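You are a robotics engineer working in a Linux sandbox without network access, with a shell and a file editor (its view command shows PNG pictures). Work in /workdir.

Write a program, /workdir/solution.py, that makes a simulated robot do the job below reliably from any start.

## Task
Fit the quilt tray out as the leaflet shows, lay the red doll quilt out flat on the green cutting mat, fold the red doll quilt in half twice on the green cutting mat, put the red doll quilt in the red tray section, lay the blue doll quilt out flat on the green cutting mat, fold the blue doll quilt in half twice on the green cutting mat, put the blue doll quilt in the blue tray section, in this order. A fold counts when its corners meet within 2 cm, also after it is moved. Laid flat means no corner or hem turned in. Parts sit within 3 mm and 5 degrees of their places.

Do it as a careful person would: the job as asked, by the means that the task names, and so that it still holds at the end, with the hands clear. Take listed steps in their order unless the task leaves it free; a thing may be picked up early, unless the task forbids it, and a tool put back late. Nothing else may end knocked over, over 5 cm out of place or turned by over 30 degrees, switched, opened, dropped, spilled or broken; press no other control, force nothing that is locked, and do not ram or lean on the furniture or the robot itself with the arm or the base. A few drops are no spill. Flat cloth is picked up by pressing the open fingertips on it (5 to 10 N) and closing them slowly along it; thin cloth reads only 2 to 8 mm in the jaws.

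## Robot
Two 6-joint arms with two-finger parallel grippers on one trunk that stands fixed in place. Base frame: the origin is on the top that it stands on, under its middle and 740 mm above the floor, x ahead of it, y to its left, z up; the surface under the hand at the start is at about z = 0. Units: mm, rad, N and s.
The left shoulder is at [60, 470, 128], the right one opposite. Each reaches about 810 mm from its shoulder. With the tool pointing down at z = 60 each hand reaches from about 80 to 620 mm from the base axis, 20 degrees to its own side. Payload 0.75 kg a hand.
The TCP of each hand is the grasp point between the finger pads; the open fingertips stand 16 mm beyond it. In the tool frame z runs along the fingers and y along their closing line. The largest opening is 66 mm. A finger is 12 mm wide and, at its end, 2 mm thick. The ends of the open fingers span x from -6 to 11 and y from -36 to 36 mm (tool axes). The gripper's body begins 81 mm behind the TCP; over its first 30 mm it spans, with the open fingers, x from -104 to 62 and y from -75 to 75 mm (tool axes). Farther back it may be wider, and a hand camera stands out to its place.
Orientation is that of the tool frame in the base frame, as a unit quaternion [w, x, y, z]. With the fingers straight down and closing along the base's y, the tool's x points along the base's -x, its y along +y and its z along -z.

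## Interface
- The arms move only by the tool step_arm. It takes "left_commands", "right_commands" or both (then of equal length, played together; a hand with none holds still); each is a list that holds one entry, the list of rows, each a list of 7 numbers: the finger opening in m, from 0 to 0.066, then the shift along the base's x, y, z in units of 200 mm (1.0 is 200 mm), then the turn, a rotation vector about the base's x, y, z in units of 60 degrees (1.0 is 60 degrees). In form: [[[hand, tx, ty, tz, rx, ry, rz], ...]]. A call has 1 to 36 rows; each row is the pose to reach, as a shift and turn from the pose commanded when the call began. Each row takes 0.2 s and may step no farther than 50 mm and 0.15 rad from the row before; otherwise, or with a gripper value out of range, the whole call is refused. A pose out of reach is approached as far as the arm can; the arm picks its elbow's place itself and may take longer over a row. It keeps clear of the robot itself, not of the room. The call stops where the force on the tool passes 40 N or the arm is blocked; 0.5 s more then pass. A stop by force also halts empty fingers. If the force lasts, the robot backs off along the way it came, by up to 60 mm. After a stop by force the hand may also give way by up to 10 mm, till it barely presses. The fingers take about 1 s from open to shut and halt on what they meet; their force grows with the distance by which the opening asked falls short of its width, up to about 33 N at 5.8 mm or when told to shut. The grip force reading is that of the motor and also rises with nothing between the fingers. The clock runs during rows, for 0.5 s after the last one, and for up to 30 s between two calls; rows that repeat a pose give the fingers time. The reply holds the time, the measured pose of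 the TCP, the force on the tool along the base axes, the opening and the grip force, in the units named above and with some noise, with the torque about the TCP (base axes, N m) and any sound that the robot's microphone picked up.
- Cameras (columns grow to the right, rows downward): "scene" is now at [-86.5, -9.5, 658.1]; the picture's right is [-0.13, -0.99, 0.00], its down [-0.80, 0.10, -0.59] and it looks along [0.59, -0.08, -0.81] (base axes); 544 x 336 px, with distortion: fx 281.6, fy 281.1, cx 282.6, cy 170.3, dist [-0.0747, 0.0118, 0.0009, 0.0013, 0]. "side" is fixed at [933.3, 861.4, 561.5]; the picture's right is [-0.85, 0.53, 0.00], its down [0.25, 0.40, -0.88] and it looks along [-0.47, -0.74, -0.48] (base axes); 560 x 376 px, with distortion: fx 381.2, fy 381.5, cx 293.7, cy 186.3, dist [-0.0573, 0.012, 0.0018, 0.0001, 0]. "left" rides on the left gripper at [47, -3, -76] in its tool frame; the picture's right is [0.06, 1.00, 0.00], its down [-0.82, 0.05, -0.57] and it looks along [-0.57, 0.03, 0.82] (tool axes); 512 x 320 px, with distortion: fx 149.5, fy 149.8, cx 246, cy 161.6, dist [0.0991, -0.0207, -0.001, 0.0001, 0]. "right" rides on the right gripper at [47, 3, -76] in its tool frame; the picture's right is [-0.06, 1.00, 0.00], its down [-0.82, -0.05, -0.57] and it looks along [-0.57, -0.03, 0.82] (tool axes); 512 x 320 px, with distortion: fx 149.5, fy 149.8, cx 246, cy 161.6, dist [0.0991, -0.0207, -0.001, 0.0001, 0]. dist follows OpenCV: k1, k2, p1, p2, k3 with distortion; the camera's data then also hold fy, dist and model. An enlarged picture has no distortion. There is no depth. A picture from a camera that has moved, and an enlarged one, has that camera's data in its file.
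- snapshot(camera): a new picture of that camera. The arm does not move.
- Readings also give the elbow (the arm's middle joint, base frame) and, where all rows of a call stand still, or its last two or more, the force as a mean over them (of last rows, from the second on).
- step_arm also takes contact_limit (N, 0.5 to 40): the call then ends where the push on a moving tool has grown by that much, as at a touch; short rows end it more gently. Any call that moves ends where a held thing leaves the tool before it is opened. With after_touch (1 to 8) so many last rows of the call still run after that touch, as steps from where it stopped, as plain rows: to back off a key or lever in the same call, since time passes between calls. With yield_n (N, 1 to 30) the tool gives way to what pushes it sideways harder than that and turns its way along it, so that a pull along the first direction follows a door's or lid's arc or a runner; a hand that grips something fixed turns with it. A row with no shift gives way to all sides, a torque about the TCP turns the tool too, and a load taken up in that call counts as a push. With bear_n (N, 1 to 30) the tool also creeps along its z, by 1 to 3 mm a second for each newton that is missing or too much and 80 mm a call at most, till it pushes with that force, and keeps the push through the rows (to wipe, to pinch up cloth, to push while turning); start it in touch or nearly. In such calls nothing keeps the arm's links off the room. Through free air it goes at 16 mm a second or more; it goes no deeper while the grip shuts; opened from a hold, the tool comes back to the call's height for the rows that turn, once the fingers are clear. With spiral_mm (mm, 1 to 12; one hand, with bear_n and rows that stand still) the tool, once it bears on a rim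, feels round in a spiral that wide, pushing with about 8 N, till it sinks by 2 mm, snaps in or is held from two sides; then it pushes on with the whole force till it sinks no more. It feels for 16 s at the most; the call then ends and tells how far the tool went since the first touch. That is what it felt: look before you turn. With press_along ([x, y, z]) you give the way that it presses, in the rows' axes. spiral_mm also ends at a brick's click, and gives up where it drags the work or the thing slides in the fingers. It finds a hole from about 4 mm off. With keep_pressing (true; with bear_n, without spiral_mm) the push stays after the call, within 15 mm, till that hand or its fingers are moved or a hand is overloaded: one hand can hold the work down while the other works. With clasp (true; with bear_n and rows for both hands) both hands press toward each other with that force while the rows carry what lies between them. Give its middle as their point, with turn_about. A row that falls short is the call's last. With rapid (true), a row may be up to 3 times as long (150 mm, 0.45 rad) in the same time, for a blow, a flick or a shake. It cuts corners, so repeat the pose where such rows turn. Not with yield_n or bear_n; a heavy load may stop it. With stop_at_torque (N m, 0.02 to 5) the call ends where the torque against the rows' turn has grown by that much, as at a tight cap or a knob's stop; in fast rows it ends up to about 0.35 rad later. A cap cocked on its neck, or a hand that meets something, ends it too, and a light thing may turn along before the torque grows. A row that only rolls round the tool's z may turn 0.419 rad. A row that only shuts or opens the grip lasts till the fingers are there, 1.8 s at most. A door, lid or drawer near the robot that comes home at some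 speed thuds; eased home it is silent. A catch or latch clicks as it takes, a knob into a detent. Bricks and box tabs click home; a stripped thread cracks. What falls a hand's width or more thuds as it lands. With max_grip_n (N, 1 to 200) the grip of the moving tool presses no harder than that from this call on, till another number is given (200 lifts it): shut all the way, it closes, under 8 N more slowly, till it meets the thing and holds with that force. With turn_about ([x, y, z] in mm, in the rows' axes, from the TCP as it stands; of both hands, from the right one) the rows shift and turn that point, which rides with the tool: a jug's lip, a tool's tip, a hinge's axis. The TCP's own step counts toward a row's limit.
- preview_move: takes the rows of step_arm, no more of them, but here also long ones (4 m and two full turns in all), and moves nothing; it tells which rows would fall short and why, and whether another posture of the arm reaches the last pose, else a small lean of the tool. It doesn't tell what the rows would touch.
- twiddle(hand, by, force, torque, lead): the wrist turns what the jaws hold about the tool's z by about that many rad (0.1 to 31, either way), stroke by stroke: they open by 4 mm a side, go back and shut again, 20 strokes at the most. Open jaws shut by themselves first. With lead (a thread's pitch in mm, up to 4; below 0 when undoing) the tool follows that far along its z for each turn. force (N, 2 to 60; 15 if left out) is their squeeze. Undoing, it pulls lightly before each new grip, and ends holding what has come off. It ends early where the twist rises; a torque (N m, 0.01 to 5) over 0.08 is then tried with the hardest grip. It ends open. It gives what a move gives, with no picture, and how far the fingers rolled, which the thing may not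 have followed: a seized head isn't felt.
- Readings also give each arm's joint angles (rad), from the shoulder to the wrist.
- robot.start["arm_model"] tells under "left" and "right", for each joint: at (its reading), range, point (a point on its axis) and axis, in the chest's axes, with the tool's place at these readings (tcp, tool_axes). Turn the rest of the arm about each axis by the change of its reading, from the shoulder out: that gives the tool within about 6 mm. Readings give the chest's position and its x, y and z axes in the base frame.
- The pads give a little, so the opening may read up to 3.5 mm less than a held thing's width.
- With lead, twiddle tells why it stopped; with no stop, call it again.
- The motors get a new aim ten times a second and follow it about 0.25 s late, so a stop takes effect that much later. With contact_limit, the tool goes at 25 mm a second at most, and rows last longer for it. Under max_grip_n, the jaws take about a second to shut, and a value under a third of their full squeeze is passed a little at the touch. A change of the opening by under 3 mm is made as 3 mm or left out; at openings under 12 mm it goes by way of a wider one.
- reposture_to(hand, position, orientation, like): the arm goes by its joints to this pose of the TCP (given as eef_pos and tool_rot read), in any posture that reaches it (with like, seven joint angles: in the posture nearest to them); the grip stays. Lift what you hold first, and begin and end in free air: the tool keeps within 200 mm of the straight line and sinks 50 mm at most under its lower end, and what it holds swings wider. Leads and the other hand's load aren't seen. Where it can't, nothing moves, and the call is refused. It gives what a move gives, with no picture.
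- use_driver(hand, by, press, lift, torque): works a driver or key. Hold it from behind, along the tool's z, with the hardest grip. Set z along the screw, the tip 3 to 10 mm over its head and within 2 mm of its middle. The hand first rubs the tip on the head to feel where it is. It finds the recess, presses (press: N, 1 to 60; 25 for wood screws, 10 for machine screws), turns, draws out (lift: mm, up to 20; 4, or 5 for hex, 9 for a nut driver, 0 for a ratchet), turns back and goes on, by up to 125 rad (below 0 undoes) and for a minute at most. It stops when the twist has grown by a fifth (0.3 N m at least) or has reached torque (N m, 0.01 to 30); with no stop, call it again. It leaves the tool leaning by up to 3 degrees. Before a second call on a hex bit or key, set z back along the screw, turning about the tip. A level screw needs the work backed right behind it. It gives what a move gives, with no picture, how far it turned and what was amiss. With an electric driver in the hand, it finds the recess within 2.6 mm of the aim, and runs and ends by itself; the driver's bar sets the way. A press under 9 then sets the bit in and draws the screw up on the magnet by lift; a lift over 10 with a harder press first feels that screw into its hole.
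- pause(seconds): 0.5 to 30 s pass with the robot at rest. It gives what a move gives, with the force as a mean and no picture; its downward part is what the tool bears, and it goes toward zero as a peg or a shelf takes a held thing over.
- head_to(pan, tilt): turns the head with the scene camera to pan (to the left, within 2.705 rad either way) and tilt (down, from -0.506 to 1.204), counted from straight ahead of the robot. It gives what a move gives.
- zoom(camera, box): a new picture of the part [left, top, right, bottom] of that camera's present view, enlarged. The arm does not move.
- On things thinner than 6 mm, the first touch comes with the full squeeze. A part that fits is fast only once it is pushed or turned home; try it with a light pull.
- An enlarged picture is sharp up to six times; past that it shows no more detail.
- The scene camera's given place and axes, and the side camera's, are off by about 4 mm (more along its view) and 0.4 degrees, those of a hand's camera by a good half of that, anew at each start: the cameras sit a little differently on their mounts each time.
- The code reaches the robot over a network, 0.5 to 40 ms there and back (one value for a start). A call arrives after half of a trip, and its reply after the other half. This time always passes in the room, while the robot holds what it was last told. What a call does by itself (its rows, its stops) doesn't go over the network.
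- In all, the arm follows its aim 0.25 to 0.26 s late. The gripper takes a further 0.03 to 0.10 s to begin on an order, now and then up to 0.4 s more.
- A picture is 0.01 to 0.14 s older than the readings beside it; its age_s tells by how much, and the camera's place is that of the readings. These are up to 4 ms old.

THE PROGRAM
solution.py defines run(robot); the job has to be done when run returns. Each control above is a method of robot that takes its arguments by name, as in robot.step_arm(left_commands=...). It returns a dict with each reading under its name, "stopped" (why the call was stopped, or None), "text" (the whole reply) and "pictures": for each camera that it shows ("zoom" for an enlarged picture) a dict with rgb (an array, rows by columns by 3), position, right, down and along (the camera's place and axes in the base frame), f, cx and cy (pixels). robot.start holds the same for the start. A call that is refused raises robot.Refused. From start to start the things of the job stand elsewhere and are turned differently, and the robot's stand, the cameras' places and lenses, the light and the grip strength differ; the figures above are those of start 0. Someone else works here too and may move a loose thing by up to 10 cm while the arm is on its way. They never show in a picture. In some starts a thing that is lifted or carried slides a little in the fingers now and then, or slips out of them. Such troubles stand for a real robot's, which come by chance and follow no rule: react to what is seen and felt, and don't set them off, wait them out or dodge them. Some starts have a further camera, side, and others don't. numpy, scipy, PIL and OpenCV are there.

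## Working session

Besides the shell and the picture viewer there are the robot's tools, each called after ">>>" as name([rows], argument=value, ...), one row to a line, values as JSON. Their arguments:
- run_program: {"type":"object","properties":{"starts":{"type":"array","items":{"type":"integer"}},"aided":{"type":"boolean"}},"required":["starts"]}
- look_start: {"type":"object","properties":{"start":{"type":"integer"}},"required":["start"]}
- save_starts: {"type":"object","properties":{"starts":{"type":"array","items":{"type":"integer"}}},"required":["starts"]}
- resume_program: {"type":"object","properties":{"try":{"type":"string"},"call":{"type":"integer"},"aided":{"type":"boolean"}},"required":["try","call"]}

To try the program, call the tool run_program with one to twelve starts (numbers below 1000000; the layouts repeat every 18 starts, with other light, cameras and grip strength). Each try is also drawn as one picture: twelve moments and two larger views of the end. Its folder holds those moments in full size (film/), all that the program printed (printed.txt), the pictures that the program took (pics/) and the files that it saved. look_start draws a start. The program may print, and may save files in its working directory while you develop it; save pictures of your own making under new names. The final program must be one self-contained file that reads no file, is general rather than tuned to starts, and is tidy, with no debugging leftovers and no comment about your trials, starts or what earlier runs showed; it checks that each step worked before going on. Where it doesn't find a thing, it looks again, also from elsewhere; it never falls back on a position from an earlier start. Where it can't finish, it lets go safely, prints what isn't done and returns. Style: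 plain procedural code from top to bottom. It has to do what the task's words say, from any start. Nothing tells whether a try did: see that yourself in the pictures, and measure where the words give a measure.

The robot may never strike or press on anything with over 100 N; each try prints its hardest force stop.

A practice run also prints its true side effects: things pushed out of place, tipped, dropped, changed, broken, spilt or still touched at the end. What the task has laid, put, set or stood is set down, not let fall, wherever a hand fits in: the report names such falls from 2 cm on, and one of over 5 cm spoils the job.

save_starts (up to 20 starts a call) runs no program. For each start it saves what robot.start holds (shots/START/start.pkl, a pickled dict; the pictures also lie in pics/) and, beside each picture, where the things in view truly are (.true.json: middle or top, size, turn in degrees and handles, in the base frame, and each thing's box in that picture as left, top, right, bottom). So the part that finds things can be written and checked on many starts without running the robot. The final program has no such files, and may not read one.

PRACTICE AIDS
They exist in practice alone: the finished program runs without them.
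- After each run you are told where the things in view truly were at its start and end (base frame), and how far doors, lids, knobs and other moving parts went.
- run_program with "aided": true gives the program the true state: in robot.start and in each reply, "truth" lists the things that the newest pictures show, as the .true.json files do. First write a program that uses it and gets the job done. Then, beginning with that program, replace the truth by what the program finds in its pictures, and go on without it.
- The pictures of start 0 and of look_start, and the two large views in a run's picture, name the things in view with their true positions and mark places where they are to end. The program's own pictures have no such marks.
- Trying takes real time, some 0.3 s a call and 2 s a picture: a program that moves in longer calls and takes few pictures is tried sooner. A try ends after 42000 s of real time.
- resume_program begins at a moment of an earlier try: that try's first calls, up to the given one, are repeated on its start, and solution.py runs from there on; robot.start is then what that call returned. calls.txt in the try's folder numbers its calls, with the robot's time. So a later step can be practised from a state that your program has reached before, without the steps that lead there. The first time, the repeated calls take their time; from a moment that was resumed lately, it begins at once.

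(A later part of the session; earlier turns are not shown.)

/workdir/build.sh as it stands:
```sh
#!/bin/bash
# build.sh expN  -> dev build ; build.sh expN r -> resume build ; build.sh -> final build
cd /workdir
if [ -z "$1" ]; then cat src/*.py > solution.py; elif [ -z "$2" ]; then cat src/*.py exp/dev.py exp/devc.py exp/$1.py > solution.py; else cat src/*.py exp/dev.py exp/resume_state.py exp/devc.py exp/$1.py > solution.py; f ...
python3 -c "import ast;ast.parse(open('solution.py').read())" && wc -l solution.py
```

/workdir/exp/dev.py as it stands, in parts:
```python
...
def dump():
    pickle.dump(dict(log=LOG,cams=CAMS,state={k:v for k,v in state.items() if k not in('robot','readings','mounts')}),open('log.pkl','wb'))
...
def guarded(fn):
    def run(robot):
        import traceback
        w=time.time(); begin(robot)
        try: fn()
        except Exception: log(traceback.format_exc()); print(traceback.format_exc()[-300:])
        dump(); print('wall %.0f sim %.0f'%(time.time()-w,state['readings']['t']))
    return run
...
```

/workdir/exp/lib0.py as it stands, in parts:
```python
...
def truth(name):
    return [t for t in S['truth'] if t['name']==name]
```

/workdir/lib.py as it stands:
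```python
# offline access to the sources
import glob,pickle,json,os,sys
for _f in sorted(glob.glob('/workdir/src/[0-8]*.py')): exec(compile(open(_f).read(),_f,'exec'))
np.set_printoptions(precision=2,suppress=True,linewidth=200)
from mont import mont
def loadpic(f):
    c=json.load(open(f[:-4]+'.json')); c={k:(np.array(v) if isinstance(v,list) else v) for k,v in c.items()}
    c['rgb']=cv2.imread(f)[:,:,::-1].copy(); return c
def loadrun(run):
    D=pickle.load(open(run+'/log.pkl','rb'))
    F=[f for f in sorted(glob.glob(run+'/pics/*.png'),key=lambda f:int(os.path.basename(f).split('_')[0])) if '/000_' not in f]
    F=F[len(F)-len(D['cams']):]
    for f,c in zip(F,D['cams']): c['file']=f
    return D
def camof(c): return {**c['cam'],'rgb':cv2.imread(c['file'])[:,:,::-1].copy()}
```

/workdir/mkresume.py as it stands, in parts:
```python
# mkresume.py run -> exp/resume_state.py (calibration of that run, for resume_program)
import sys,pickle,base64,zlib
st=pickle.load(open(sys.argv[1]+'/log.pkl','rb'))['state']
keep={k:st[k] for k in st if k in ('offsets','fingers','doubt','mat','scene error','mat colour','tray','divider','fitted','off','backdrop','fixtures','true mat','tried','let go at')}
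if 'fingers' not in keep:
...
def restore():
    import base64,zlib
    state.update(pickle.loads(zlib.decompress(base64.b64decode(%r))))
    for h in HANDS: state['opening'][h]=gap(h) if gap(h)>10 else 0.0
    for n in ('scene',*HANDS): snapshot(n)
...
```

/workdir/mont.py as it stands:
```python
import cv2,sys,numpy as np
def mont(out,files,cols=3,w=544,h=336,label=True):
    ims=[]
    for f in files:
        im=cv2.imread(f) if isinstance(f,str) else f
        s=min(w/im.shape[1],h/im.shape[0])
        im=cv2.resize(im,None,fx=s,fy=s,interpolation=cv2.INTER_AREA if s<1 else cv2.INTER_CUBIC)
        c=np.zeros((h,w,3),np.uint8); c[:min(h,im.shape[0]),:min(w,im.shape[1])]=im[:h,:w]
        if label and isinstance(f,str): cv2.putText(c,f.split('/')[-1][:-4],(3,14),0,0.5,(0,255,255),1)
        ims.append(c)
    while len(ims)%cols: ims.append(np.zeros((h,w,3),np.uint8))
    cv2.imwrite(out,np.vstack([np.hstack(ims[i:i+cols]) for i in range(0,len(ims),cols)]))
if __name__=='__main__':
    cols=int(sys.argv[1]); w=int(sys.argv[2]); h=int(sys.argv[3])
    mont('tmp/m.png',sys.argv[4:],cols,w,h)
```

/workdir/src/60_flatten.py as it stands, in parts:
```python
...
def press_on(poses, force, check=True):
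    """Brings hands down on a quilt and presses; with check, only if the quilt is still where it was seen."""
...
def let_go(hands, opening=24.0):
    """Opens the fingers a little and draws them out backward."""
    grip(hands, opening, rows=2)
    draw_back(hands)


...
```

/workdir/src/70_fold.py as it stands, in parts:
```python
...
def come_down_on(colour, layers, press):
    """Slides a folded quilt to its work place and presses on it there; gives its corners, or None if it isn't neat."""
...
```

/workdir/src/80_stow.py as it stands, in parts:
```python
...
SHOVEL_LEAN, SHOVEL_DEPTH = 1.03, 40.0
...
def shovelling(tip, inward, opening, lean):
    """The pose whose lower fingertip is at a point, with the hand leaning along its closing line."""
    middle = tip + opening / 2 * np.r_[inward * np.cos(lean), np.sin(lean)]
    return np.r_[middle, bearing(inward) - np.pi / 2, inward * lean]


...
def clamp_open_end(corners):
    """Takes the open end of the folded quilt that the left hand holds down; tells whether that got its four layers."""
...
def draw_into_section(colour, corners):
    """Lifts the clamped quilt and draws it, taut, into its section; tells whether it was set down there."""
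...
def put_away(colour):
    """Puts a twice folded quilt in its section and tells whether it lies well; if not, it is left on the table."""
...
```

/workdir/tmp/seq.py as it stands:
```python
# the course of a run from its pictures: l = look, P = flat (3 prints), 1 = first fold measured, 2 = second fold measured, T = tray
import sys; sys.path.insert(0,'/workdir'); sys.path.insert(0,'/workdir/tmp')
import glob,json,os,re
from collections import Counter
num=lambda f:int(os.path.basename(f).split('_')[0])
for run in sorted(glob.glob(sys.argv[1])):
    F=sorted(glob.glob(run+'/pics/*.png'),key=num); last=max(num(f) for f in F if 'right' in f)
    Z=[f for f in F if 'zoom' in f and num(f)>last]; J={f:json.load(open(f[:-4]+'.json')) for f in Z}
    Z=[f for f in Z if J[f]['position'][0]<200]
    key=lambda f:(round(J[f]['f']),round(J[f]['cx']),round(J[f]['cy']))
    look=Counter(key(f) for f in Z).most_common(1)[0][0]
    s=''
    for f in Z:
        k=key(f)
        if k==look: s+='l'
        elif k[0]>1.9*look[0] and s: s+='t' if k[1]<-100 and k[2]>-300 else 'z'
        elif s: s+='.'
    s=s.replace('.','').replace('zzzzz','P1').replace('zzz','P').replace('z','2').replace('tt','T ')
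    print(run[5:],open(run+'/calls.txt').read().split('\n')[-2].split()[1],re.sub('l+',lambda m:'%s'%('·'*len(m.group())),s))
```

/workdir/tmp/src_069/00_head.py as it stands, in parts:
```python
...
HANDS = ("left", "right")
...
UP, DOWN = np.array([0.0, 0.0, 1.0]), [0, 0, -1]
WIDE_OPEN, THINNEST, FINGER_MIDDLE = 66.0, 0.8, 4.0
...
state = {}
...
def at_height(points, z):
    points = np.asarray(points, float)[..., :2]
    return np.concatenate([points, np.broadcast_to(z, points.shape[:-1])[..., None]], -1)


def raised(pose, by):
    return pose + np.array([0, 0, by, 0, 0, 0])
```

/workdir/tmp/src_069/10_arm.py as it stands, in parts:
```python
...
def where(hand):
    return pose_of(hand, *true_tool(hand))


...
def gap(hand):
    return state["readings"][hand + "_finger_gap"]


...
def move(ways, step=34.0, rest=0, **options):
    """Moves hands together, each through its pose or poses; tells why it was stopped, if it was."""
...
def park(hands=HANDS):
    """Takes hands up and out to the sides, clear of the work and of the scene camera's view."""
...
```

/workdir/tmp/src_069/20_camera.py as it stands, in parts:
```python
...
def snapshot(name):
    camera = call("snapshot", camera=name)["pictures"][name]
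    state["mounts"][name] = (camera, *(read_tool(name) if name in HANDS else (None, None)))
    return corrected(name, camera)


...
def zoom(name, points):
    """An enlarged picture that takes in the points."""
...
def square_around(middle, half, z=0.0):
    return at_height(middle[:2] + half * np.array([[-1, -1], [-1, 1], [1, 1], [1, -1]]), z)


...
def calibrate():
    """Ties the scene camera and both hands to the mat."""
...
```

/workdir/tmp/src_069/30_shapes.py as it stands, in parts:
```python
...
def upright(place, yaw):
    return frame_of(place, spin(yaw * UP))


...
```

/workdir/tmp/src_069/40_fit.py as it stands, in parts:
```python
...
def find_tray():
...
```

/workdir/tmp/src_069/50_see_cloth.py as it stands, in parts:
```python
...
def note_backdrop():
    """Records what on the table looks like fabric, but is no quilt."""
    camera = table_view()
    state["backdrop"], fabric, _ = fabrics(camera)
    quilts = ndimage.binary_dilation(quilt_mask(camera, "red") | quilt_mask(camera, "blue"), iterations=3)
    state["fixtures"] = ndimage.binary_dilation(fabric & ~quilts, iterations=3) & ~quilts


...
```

```bash
cd /workdir && grep -n "scene shift" src/*.py && sed -n '/^def fit_out_tray/,$p' src/40_fit.py && ls exp | tr '\n' ' ' && cat exp/$(ls -t exp | grep -v resume_state | head -1)
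```

```text
src/40_fit.py:44:    return shifted(zoom("scene", points), np.r_[state["scene shift"], 0, 0, 0], np.zeros(3))
src/40_fit.py:198:    state["scene shift"] += error
src/40_fit.py:312:    state["fitted"], state["play"], state["scene shift"] = [], np.eye(4), np.zeros(3)
def fit_out_tray():
    state["fitted"], state["play"], state["scene shift"] = [], np.eye(4), np.zeros(3)
    find_tray()
    for part, notch in ((DIVIDER, None), (CEDAR, 60.0), (CEDAR, -60.0), (LAVENDER, 0.0)):
        fit_part(part, notch)
    park()

_h.py a1.py a2.py cl.py cl2.py cl3.py dev.py devc.py e1.py e10.py e10_.py e11.py e11_.py e12.py e12_.py e13.py e13_.py e14.py e14_.py e15.py e15_.py e16.py e16_.py e17.py e17_.py e18.py e18_.py e19.py e19_.py e2.py e20.py e20_.py e21.py e21_.py e3.py e4.py e5.py e6.py e7.py e7_.py e8.py e8_.py e9.py e9_.py f1.py f2.py f3.py f4.py f4lib.py f5.py f6.py g1.py g1_.py g2.py gfold.py h1.py h2.py h3.py hfold.py i1.py i2.py i3.py j1.py j2.py k1.py k2.py k3.py k4.py k5.py lib0.py lib1.py resume_state.py t1.py t1_.py t2.py t2_.py t3.py t3_.py t4.py t4_.py t5.py t5_.py tlib.py def notch(outline):
    F=four_corners(outline); best=(-1,None,None)
    for a,b in loop(list(F)):
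        u=unit(b-a); n=turned(u,np.pi/2); s=(outline-a)@u; d=(outline-a)@n
        ok=(s>30)&(s<np.linalg.norm(b-a)-30)&(abs(d)<40)
        i=np.argmax(np.where(ok,d,-99))
        if d[i]>best[0]: best=(d[i],outline[i],n)
    log('NOTCH',*best); return best
def closeup(p):
    zoom('scene',square_around(p,60)); side(square_around(p,60))
def check(p=None):
    o=quilt_outline('red'); d,q,n=notch(o); closeup(q if p is None else p); print('sides',side_lengths(four_corners(o)).round(),'rough %.1f notch %.1f'%(roughness(o,four_corners(o)),d)); return o,q,n
def cured(o): return roughness(o,four_corners(o))<7.5 and min(side_lengths(four_corners(o)))>268
def pull(hands,way,total,step=3):
    for _ in range(int(total/step)):
        s=move({h:where(h)+np.r_[SIDE[h]*way*(step+6),0,0,0,0] for h in hands},step=4)
        if s or len(holding(hands))<2: break
def relay(k=4):
    for _ in range(k):
        o=quilt_outline('red'); F=four_corners(o)
        if roughness(o,F)<14 and side_lengths(F).min()>262 and side_lengths(F).sum()>1125: break
        g=best_hem(o); lay_by_hem(g) if g else lay_by_corner(o)
    return check()
def across(p,n,bite):
    far=p+n*240
    pinch({'right':(reaching('right',at_height(p+bite*n,0),bearing(n)-np.pi/2),n),'left':(reaching('left',at_height(far,0),bearing(n)-np.pi/2),-n)},bite+22.0)
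    move({h:raised(where(h),25) for h in HANDS},step=10)
_fc=flat_corners
def flat_corners(outline):
    corners = four_corners(outline)
    sides = np.sort(side_lengths(corners).reshape(2, 2).min(0))
    flat = sides[0] > SHORT_SIDE - 11 and sides[1] > LONG_SIDE - 12 and roughness(outline, corners) < 13
    return corners if flat and abs(on_mat(corners)).max() < MAT_HALF - 2 else None
def main():
    global CAP
    restore(); state['tried']=[]; CAP=1100
    fold_and_put_away('red')
run=guarded(main)
```

```bash
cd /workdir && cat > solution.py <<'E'
import numpy as np
def run(robot):
    s=robot.start
    print({k:v for k,v in s.items() if k.startswith('right') or k.startswith('left') or k=='stopped'})
    r=robot.snapshot(camera='scene')
    for t in r['truth']:
        if 'blue doll' in t['name']: print(t)
    robot.zoom(camera='scene',box=[150,150,330,260])
    robot.snapshot(camera='right'); robot.snapshot(camera='left')
    try: robot.snapshot(camera='side')
    except Exception as e: print(e)
E
```

```text
(no output)
```

>>> resume_program(try="069_start100", call=1087, aided=true)

```text
start 100: the program ran to its end; ended at 2069 s after 5 calls; force stops 0; side effects: old blue is still touched; picture: runs/070_start100/film.png
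truly, at the start (base frame, mm): oak quilt tray middle [378.0, -350.0, 25.0], turned -91.0 degrees; tray divider middle [290.0, -195.0, 36.0], turned 0.0 degrees; cedar block middle [420.0, -195.0, 24.0], turned 0.0 degrees; lavender block middle [480.0, -195.0, 24.0], turned 0.0 degrees; cedar block middle [540.0, -195.0, 24.0], turned 0.0 degrees; red doll quilt middle [298.0, 268.0, 20.0], its own corners [[296.0, 264.0, 3.0], [377.0, 326.0, 10.0], [418.0, 199.0, 22.0], [221.0, 178.0, 3.0]], 35% lying open; green cutting mat top [380.0, 0.0, 0.0], turned -90.0 degrees; red tray section top [274.0, -348.0, 6.0], turned -91.0 degrees; blue doll quilt middle [548.0, 261.0, 22.0], its own corners [[460.0, 265.0, 3.0], [576.0, 327.0, 3.0], [668.0, 245.0, 9.0], [546.0, 264.0, 74.0]], 28% lying open; blue tray section top [482.0, -352.0, 6.0], turned -91.0 degrees; fittings holder middle [375.0, -195.0, 10.0], turned -90.0 degrees; quilt tray leaflet middle [690.0, -50.0, 133.0], turned -90.0 degrees
truly, at the end (base frame, mm): oak quilt tray middle [376.0, -355.0, 25.0], turned -90.0 degrees; tray divider middle [376.0, -356.0, 34.0], turned 90.0 degrees; cedar block middle [376.0, -296.0, 54.0], turned 0.0 degrees; lavender block middle [376.0, -356.0, 54.0], turned 0.0 degrees; red doll quilt middle [273.0, -364.0, 18.0], its own corners [[213.0, -433.0, 9.0], [209.0, -424.0, 26.0], [208.0, -439.0, 19.0], [207.0, -439.0, 13.0]], 27% lying open; red tray section top [272.0, -355.0, 6.0], turned -90.0 degrees; blue doll quilt middle [304.0, 94.0, 15.0], its own corners [[239.0, 38.0, 51.0], [265.0, 33.0, 3.0], [262.0, 21.0, 7.0], [244.0, 27.0, 31.0]], 23% lying open; fittings holder middle [375.0, -196.0, 10.0], turned -90.0 degrees; quilt tray leaflet middle [690.0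, -50.0, 133.0], turned -90.0 degrees
{'stopped': None, 'left_eef_pos': [308.7, 112.5, 35.4], 'left_tool_rot': [0.115, 0.712, 0.677, -0.151], 'left_wrist_force': [-1.1, -1.3, 4.1], 'left_torque': [0.11, 0.1, -0.13], 'left_finger_gap': 39.8, 'left_gripper_force': 0.1, 'left_joint angles': [0.829, 0.293, 0.0, 1.909, 0.443, 0.747, -1.093], 'left_elbow': [157.1, 364.0, 398.0], 'right_eef_pos': [300.3, 56.7, 20.6], 'right_tool_rot': [0.026, -0.023, 0.91, 0.413], 'right_wrist_force': [1.6, 5.1, -0.2], 'right_torque': [0.23, 0.02, -0.09], 'right_finger_gap': 9.8, 'right_gripper_force': 32.9, 'right_joint angles': [1.014, 0.581, 0.0, 1.691, 1.36, 0.393, -0.222], 'right_elbow': [173.9, -288.2, 345.8], "right joints allow a turn about the tool's z of": [3.316, -2.793]}
{'name': 'blue doll quilt', 'centre': [304.0, 94.0, 15.0], 'corners': [[243.0, 166.0, 18.0], [244.0, 28.0, 31.0], [356.0, 20.0, 13.0], [375.0, 160.0, 18.0]], 'top_z': 54.0, 'own_corners': [[239.0, 38.0, 51.0], [265.0, 33.0, 3.0], [262.0, 21.0, 7.0], [244.0, 28.0, 31.0]], 'lies_open': 0.23}
```

```bash
cd /workdir && cp tmp/final_069.py solution.py && ls runs/070_start100/pics && python3 mont.py 2 900 560 $(ls runs/070_start100/pics/*.png | tail -5)
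```

```text
1159_scene.json
1159_scene.png
1160_zoom.json
1160_zoom.png
1161_right.json
1161_right.png
1162_left.json
1162_left.png
1163_side.json
1163_side.png
```

View /workdir/tmp/m.png

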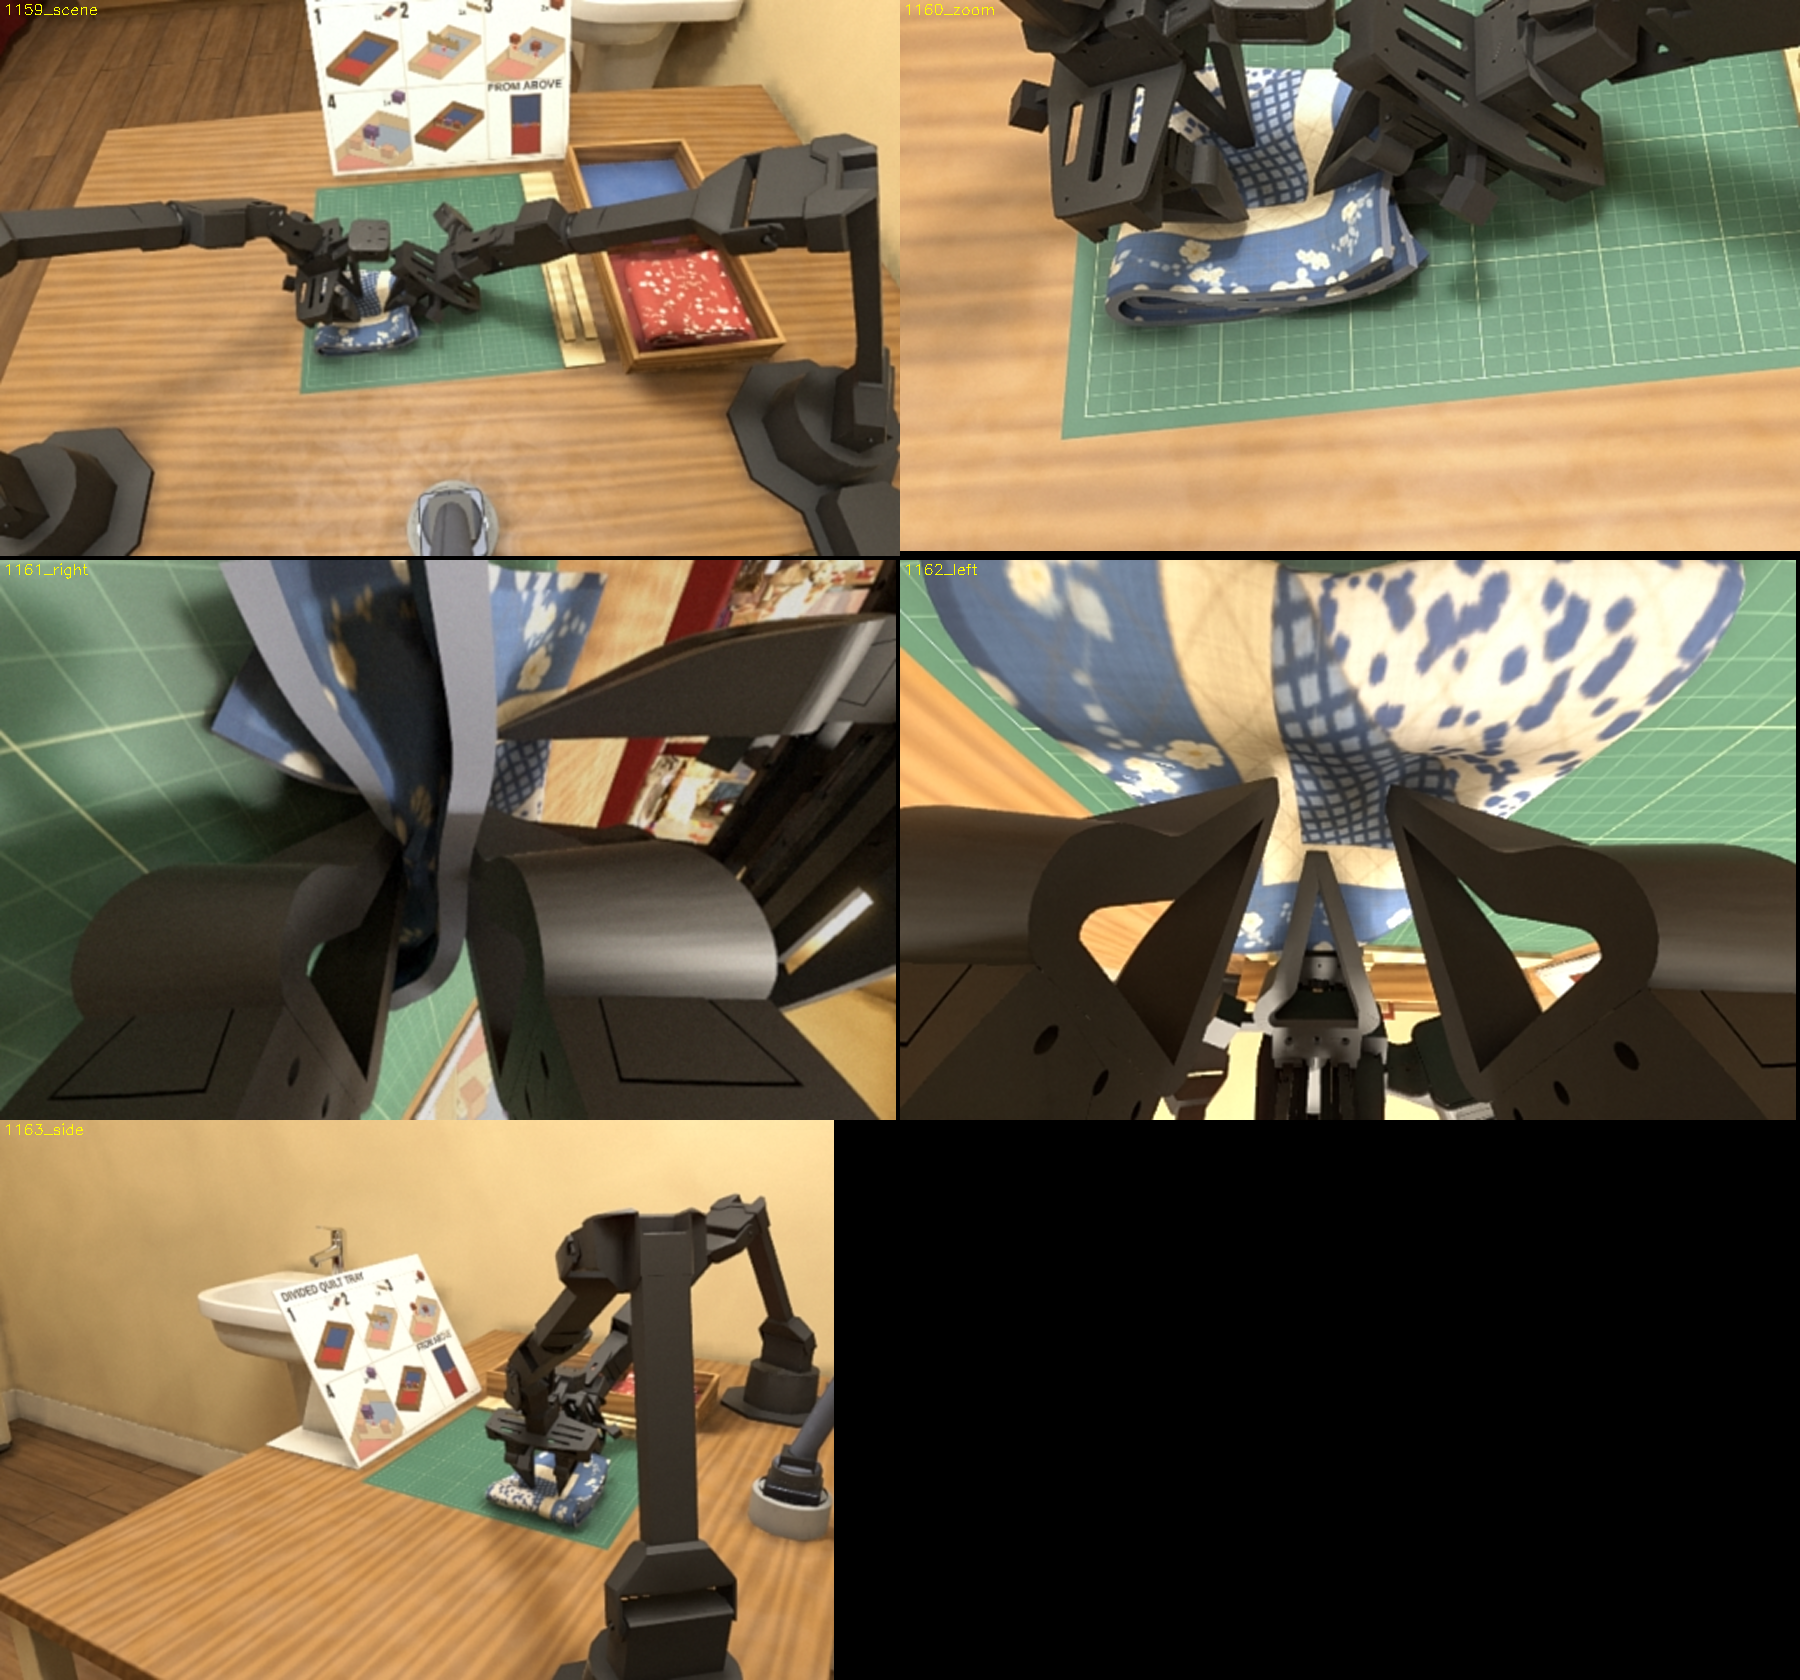

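```bash
cd /workdir && ls -l --time-style=full-iso runs/070_start100 runs/070_start100/pics | head -30; ls -l --time-style=full-iso runs/069_start*/calls.txt | cut -c30-; nproc; uptime
```

```text
runs/070_start100:
total 1684
-rw-r--r-- 1 agent agent   22444 1970-01-01 00:00:00.000000000 +0000 calls.txt
drwxr-xr-x 2 agent agent    4096 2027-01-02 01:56:58.528189078 +0000 film
-rw-r--r-- 1 agent agent 1681536 1970-01-01 00:00:00.000000000 +0000 film.png
drwxr-xr-x 2 agent agent    4096 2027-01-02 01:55:28.953981111 +0000 pics
-rw-r--r-- 1 agent agent    1023 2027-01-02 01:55:25.188185666 +0000 printed.txt
-rw-r--r-- 1 agent agent     458 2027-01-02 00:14:51.106358915 +0000 solution.py

runs/070_start100/pics:
total 1240
-rw-r--r-- 1 agent agent    271 1970-01-01 00:00:00.000000000 +0000 1159_scene.json
-rw-r--r-- 1 agent agent 256601 1970-01-01 00:00:00.000000000 +0000 1159_scene.png
-rw-r--r-- 1 agent agent    192 1970-01-01 00:00:00.000000000 +0000 1160_zoom.json
-rw-r--r-- 1 agent agent 244014 1970-01-01 00:00:00.000000000 +0000 1160_zoom.png
-rw-r--r-- 1 agent agent    271 1970-01-01 00:00:00.000000000 +0000 1161_right.json
-rw-r--r-- 1 agent agent 238006 1970-01-01 00:00:00.000000000 +0000 1161_right.png
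-rw-r--r-- 1 agent agent    274 1970-01-01 00:00:00.000000000 +0000 1162_left.json
-rw-r--r-- 1 agent agent 227937 1970-01-01 00:00:00.000000000 +0000 1162_left.png
-rw-r--r-- 1 agent agent    272 1970-01-01 00:00:00.000000000 +0000 1163_side.json
-rw-r--r-- 1 agent agent 273088 1970-01-01 00:00:00.000000000 +0000 1163_side.png
2 1970-01-01 00:00:00.000000000 +0000 runs/069_start100/calls.txt
7 1970-01-01 00:00:00.000000000 +0000 runs/069_start89/calls.txt
6 1970-01-01 00:00:00.000000000 +0000 runs/069_start90/calls.txt
3 1970-01-01 00:00:00.000000000 +0000 runs/069_start91/calls.txt
4 1970-01-01 00:00:00.000000000 +0000 runs/069_start92/calls.txt
6 1970-01-01 00:00:00.000000000 +0000 runs/069_start93/calls.txt
4 1970-01-01 00:00:00.000000000 +0000 runs/069_start94/calls.txt
0 1970-01-01 00:00:00.000000000 +0000 runs/069_start95/calls.txt
7 1970-01-01 00:00:00.000000000 +0000 runs/069_start96/calls.txt
3 1970-01-01 00:00:00.000000000 +0000 runs/069_start97/calls.txt
0 1970-01-01 00:00:00.000000000 +0000 runs/069_start98/calls.txt
3 1970-01-01 00:00:00.000000000 +0000 runs/069_start99/calls.txt
2
 02:07:58 up 11:00,  0 users,  load average: 0.00, 0.01, 0.00
```

```bash
cd /workdir && cat > exp/m1.py <<'E'
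_begin=begin
def begin(robot):
    class R: start={**robot.start,'pictures':{h:None for h in HANDS}}
    _begin(R); state['robot']=robot
def side(points): pass
def show(tag):
    snapshot('scene'); q=truth('blue doll quilt'); print(tag,q[0]['own_corners'] if q else None,q[0]['top_z'] if q else None,'gap',gap('right'))
def main():
    state['opening']={'left':40.0,'right':0.0}; state['scene error']=np.zeros(6)
    let_go(['right'],46.0); show('let go')
    move({'left':raised(where('left'),60)},step=15); show('left up')
    state['opening']={'left':66.0,'right':66.0}
    calibrate(); state['fitted'], state['play'], state['scene shift'] = [], np.eye(4), np.zeros(3)
    find_tray(); note_backdrop(); dump(); show('calibrated'); state['tried']=[]
    global shut_along
    sa=shut_along
    def shut_along(w,o):
        show('in'); snapshot('right'); sa(w,o); show('shut'); snapshot('right')
    print(put_away('blue')); show('end')
run=guarded(main)
E
./build.sh m1
```

```text
2178 solution.py
```

>>> resume_program(try="069_start100", call=1087, aided=true)

```text
start 100: the program ran to its end; ended at 2172 s after 71 calls; force stops 0; side effects: none; picture: runs/071_start100/film.png
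truly, at the start (base frame, mm): oak quilt tray middle [378.0, -350.0, 25.0], turned -91.0 degrees; tray divider middle [290.0, -195.0, 36.0], turned 0.0 degrees; cedar block middle [420.0, -195.0, 24.0], turned 0.0 degrees; lavender block middle [480.0, -195.0, 24.0], turned 0.0 degrees; cedar block middle [540.0, -195.0, 24.0], turned 0.0 degrees; red doll quilt middle [298.0, 268.0, 20.0], its own corners [[296.0, 264.0, 3.0], [377.0, 326.0, 10.0], [418.0, 199.0, 22.0], [221.0, 178.0, 3.0]], 35% lying open; green cutting mat top [380.0, 0.0, 0.0], turned -90.0 degrees; red tray section top [274.0, -348.0, 6.0], turned -91.0 degrees; blue doll quilt middle [548.0, 261.0, 22.0], its own corners [[460.0, 265.0, 3.0], [576.0, 327.0, 3.0], [668.0, 245.0, 9.0], [546.0, 264.0, 74.0]], 28% lying open; blue tray section top [482.0, -352.0, 6.0], turned -91.0 degrees; fittings holder middle [375.0, -195.0, 10.0], turned -90.0 degrees; quilt tray leaflet middle [690.0, -50.0, 133.0], turned -90.0 degrees
truly, at the end (base frame, mm): oak quilt tray middle [375.0, -358.0, 25.0], turned -91.0 degrees; tray divider middle [376.0, -359.0, 34.0], turned 89.0 degrees; cedar block middle [377.0, -300.0, 54.0], turned -1.0 degrees; lavender block middle [376.0, -360.0, 54.0], turned 0.0 degrees; cedar block middle [376.0, -420.0, 54.0], turned -1.0 degrees; red doll quilt middle [272.0, -366.0, 18.0], its own corners [[212.0, -434.0, 9.0], [208.0, -426.0, 26.0], [207.0, -440.0, 19.0], [206.0, -440.0, 13.0]], 27% lying open; green cutting mat top [380.0, 0.0, 0.0], turned -90.0 degrees; red tray section top [271.0, -357.0, 6.0], turned -91.0 degrees; blue doll quilt middle [475.0, -370.0, 18.0], its own corners [[409.0, -435.0, 29.0], [406.0, -427.0, 9.0], [410.0, -446.0, 14.0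], [406.0, -440.0, 24.0]], 27% lying open; blue tray section top [479.0, -359.0, 6.0], turned -91.0 degrees; fittings holder middle [375.0, -196.0, 10.0], turned -90.0 degrees
let go [[240.0, 25.0, 22.0], [246.0, 28.0, 3.0], [238.0, 17.0, 8.0], [234.0, 25.0, 17.0]] 30.0 gap 45.6
left up [[240.0, 25.0, 22.0], [246.0, 28.0, 3.0], [237.0, 17.0, 8.0], [234.0, 25.0, 17.0]] 30.0 gap 45.6
calibrated [[240.0, 25.0, 22.0], [246.0, 28.0, 3.0], [237.0, 17.0, 8.0], [234.0, 25.0, 17.0]] 30.0 gap 65.5
in [[243.0, 27.0, 28.0], [254.0, 30.0, 3.0], [251.0, 18.0, 3.0], [241.0, 24.0, 13.0]] 49.0 gap 65.5
shut [[238.0, 29.0, 40.0], [254.0, 31.0, 3.0], [253.0, 19.0, 3.0], [238.0, 24.0, 24.0]] 52.0 gap 11.3
True
end [[409.0, -435.0, 29.0], [406.0, -427.0, 9.0], [410.0, -446.0, 14.0], [406.0, -440.0, 24.0]] 35.0 gap 46.0
wall 437 sim 2171
```

```bash
cd /workdir && python3 - <<'E'
import re
s=open('mkresume.py').read()
if "'scene shift'" not in s:
    s=s.replace("'tried','let go at')","'tried','let go at','scene shift','play')"); open('mkresume.py','w').write(s)
E
python3 mkresume.py runs/071_start100 && cat > exp/m2.py <<'E'
def side(points): pass
def show(tag):
    snapshot('scene'); q=truth('blue doll quilt')
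    if not q: print(tag,'not seen'); return
    C=np.array(q[0]['own_corners']); P=C[[1,2,3,0]]
    print(tag,'L1',P[0,:2],'rel L2..4',(P[1:,:2]-P[0,:2]).astype(int).tolist(),'z',P[:,2].astype(int).tolist(),'SP %.0f'%pdist(P[:,:2]).max(),'gap',gap('right'))
DEPTHS=[40]
def shovel(edge, inward):
    state["opening"]["right"] = WIDE_OPEN
    start = shovelling(at_height(edge - 14 * inward, -4), inward, WIDE_OPEN, SHOVEL_LEAN)
    press_on({"right": start}, 1.5, check=False)
    z=where("right")[2] - start[2] - 4; got=[]; last=-14
    for depth in DEPTHS:
        tip = at_height(edge + depth * inward, z)
        goal = shovelling(tip, inward, WIDE_OPEN, SHOVEL_LEAN)
        for _ in range(3):
            short = (goal - where("right"))[:2] @ inward
            if short*np.sign(depth-last) > 3:
                move({"right": where("right") + np.r_[short * inward, 0, 0, 0, 0]}, step=4, rest=1)
                got.append(round(depth-(goal - where("right"))[:2] @ inward))
        last=depth
        zoom('scene',square_around(edge,70)); snapshot('right')
    lag, openings = where("right") - goal, np.r_[np.linspace(WIDE_OPEN, 0, 12), 0]
    shut_along({"right": [lag + shovelling(tip + (WIDE_OPEN - opening) / 11 * UP, inward, opening,
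                                           np.interp(opening, (0, WIDE_OPEN), (0.85, SHOVEL_LEAN)))
                          for opening in openings]}, openings)
    snapshot('right'); print('  depths',got,'gap',gap('right'))
def cycle(depths):
    global DEPTHS,find_tray
    DEPTHS=depths
    corners=come_down_on('blue',4,hold_down)
    if corners is None: print('not neat'); return False
    show('before')
    if not clamp_open_end(corners): print('no clamp'); return True
    real,ft=state['tray'],find_tray
    state['tray']=upright(np.r_[state['mat'][:2]+[-70-103,-20],-6],0.0); find_tray=lambda:None
    draw_into_section('blue',corners)
    state['tray'],find_tray=real,ft
    park(); show('after %s'%depths); return True
def opening_moves():
    restore(); state['opening']={'left':40.0,'right':0.0}; state['colour']='blue'; state['tried']=[]
    let_go(['right'],46.0); move({'left':raised(where('left'),60)},step=15); park()
def main():
    opening_moves()
    for d in PLAN:
        if not cycle(d): break
PLAN=[[46,34],[46,34],[46,34],[40],[46,34],[40]]
run=guarded(main)
E
./build.sh m2 r
```

```text
{'left': array([ 4.14046589,  0.394846  , -2.88049712]), 'right': array([-0.2484706 , -0.78500294, -3.57269973])}
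2220 solution.py
```

>>> resume_program(try="069_start100", call=1087, aided=true)

```text
start 100: the program ran to its end; ended at 2395 s after 199 calls; force stops 0; side effects: none; picture: runs/072_start100/film.png
truly, at the start (base frame, mm): oak quilt tray middle [378.0, -350.0, 25.0], turned -91.0 degrees; tray divider middle [290.0, -195.0, 36.0], turned 0.0 degrees; cedar block middle [420.0, -195.0, 24.0], turned 0.0 degrees; lavender block middle [480.0, -195.0, 24.0], turned 0.0 degrees; cedar block middle [540.0, -195.0, 24.0], turned 0.0 degrees; red doll quilt middle [298.0, 268.0, 20.0], its own corners [[296.0, 264.0, 3.0], [377.0, 326.0, 10.0], [418.0, 199.0, 22.0], [221.0, 178.0, 3.0]], 35% lying open; green cutting mat top [380.0, 0.0, 0.0], turned -90.0 degrees; red tray section top [274.0, -348.0, 6.0], turned -91.0 degrees; blue doll quilt middle [548.0, 261.0, 22.0], its own corners [[460.0, 265.0, 3.0], [576.0, 327.0, 3.0], [668.0, 245.0, 9.0], [546.0, 264.0, 74.0]], 28% lying open; blue tray section top [482.0, -352.0, 6.0], turned -91.0 degrees; fittings holder middle [375.0, -195.0, 10.0], turned -90.0 degrees; quilt tray leaflet middle [690.0, -50.0, 133.0], turned -90.0 degrees
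truly, at the end (base frame, mm): oak quilt tray middle [376.0, -355.0, 25.0], turned -90.0 degrees; tray divider middle [376.0, -356.0, 34.0], turned 90.0 degrees; cedar block middle [376.0, -296.0, 54.0], turned 0.0 degrees; lavender block middle [376.0, -356.0, 54.0], turned 0.0 degrees; cedar block middle [377.0, -416.0, 54.0], turned 0.0 degrees; red doll quilt middle [273.0, -364.0, 18.0], its own corners [[213.0, -433.0, 9.0], [209.0, -424.0, 26.0], [208.0, -439.0, 19.0], [207.0, -439.0, 13.0]], 27% lying open; green cutting mat top [380.0, 0.0, 0.0], turned -90.0 degrees; red tray section top [272.0, -355.0, 6.0], turned -90.0 degrees; blue doll quilt middle [304.0, 98.0, 12.0], its own corners [[237.0, 36.0, 23.0], [231.0, 43.0, 3.0], [248.0, 13.0, 4.0], [236.0, 29.0, 17.0]], 28% lying open; blue tray section top [480.0, -355.0, 6.0], turned -90.0 degrees; fittings holder middle [375.0, -196.0, 10.0], turned -90.0 degrees
before L1 [248.  28.] rel L2..4 [[-10, -10], [-14, -3], [-8, -3]] z [3, 8, 17, 22] SP 14 gap 45.6
  depths [41, 46, 38, 35] gap 9.8
after [46, 34] L1 [246. -92.] rel L2..4 [[0, -20], [-4, -14], [0, -12]] z [3, 6, 17, 22] SP 20 gap 46.0
before L1 [239.  38.] rel L2..4 [[-1, -19], [-4, -13], [0, -9]] z [3, 6, 17, 22] SP 19 gap 46.0
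  depths [41, 45, 39, 35] gap 9.4
after [46, 34] L1 [242. -91.] rel L2..4 [[4, -22], [-2, -14], [0, -9]] z [3, 7, 17, 23] SP 22 gap 46.0
before L1 [237.  39.] rel L2..4 [[3, -22], [-2, -14], [-1, -8]] z [3, 6, 18, 23] SP 22 gap 46.0
  depths [42, 46, 38, 35] gap 12.9
after [46, 34] L1 [240. -84.] rel L2..4 [[9, -27], [-1, -17], [1, -11]] z [3, 5, 16, 22] SP 28 gap 45.6
before L1 [236.  43.] rel L2..4 [[8, -27], [-1, -16], [1, -10]] z [3, 5, 17, 22] SP 28 gap 45.6
  depths [36, 40] gap 10.9
after [40] L1 [242. -92.] rel L2..4 [[13, -28], [2, -17], [2, -10]] z [3, 3, 16, 22] SP 31 gap 46.0
before L1 [236.  41.] rel L2..4 [[12, -28], [1, -16], [2, -8]] z [3, 5, 17, 23] SP 30 gap 46.0
  depths [42, 46, 39, 35] gap 9.8
after [46, 34] L1 [237. -83.] rel L2..4 [[16, -30], [5, -15], [6, -9]] z [3, 4, 17, 23] SP 34 gap 46.4
not neat
wall 1701 sim 2395
```

```bash
cd /workdir && ls runs/072_start100/pics/*.png | sed 's/.*\///' | head -24 | tr '\n' ' '; ls runs/071_start100/pics/*.png | sed 's/.*\///' | tail -16 | tr '\n' ' '; python3 mont.py 3 630 390 $(ls runs/072_start100/pics/*.png | sed -n 7,12p) $(ls runs/071_start100/pics/*right.png | tail -2) runs/070_start100/pics/1161_right.png
```

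```text
1160_scene.png 1161_left.png 1162_right.png 1167_zoom.png 1169_zoom.png 1172_scene.png 1178_zoom.png 1179_right.png 1182_zoom.png 1183_right.png 1184_zoom.png 1186_zoom.png 1187_right.png 1193_zoom.png 1197_scene.png 1198_zoom.png 1200_zoom.png 1206_zoom.png 1208_zoom.png 1211_scene.png 1217_zoom.png 1218_right.png 1221_zoom.png 1222_right.png 1198_scene.png 1199_zoom.png 1201_zoom.png 1209_scene.png 1210_right.png 1211_zoom.png 1213_zoom.png 1214_scene.png 1215_right.png 1219_zoom.png 1221_zoom.png 1223_zoom.png 1227_zoom.png 1228_zoom.png 1229_zoom.png 1230_scene.png 
```

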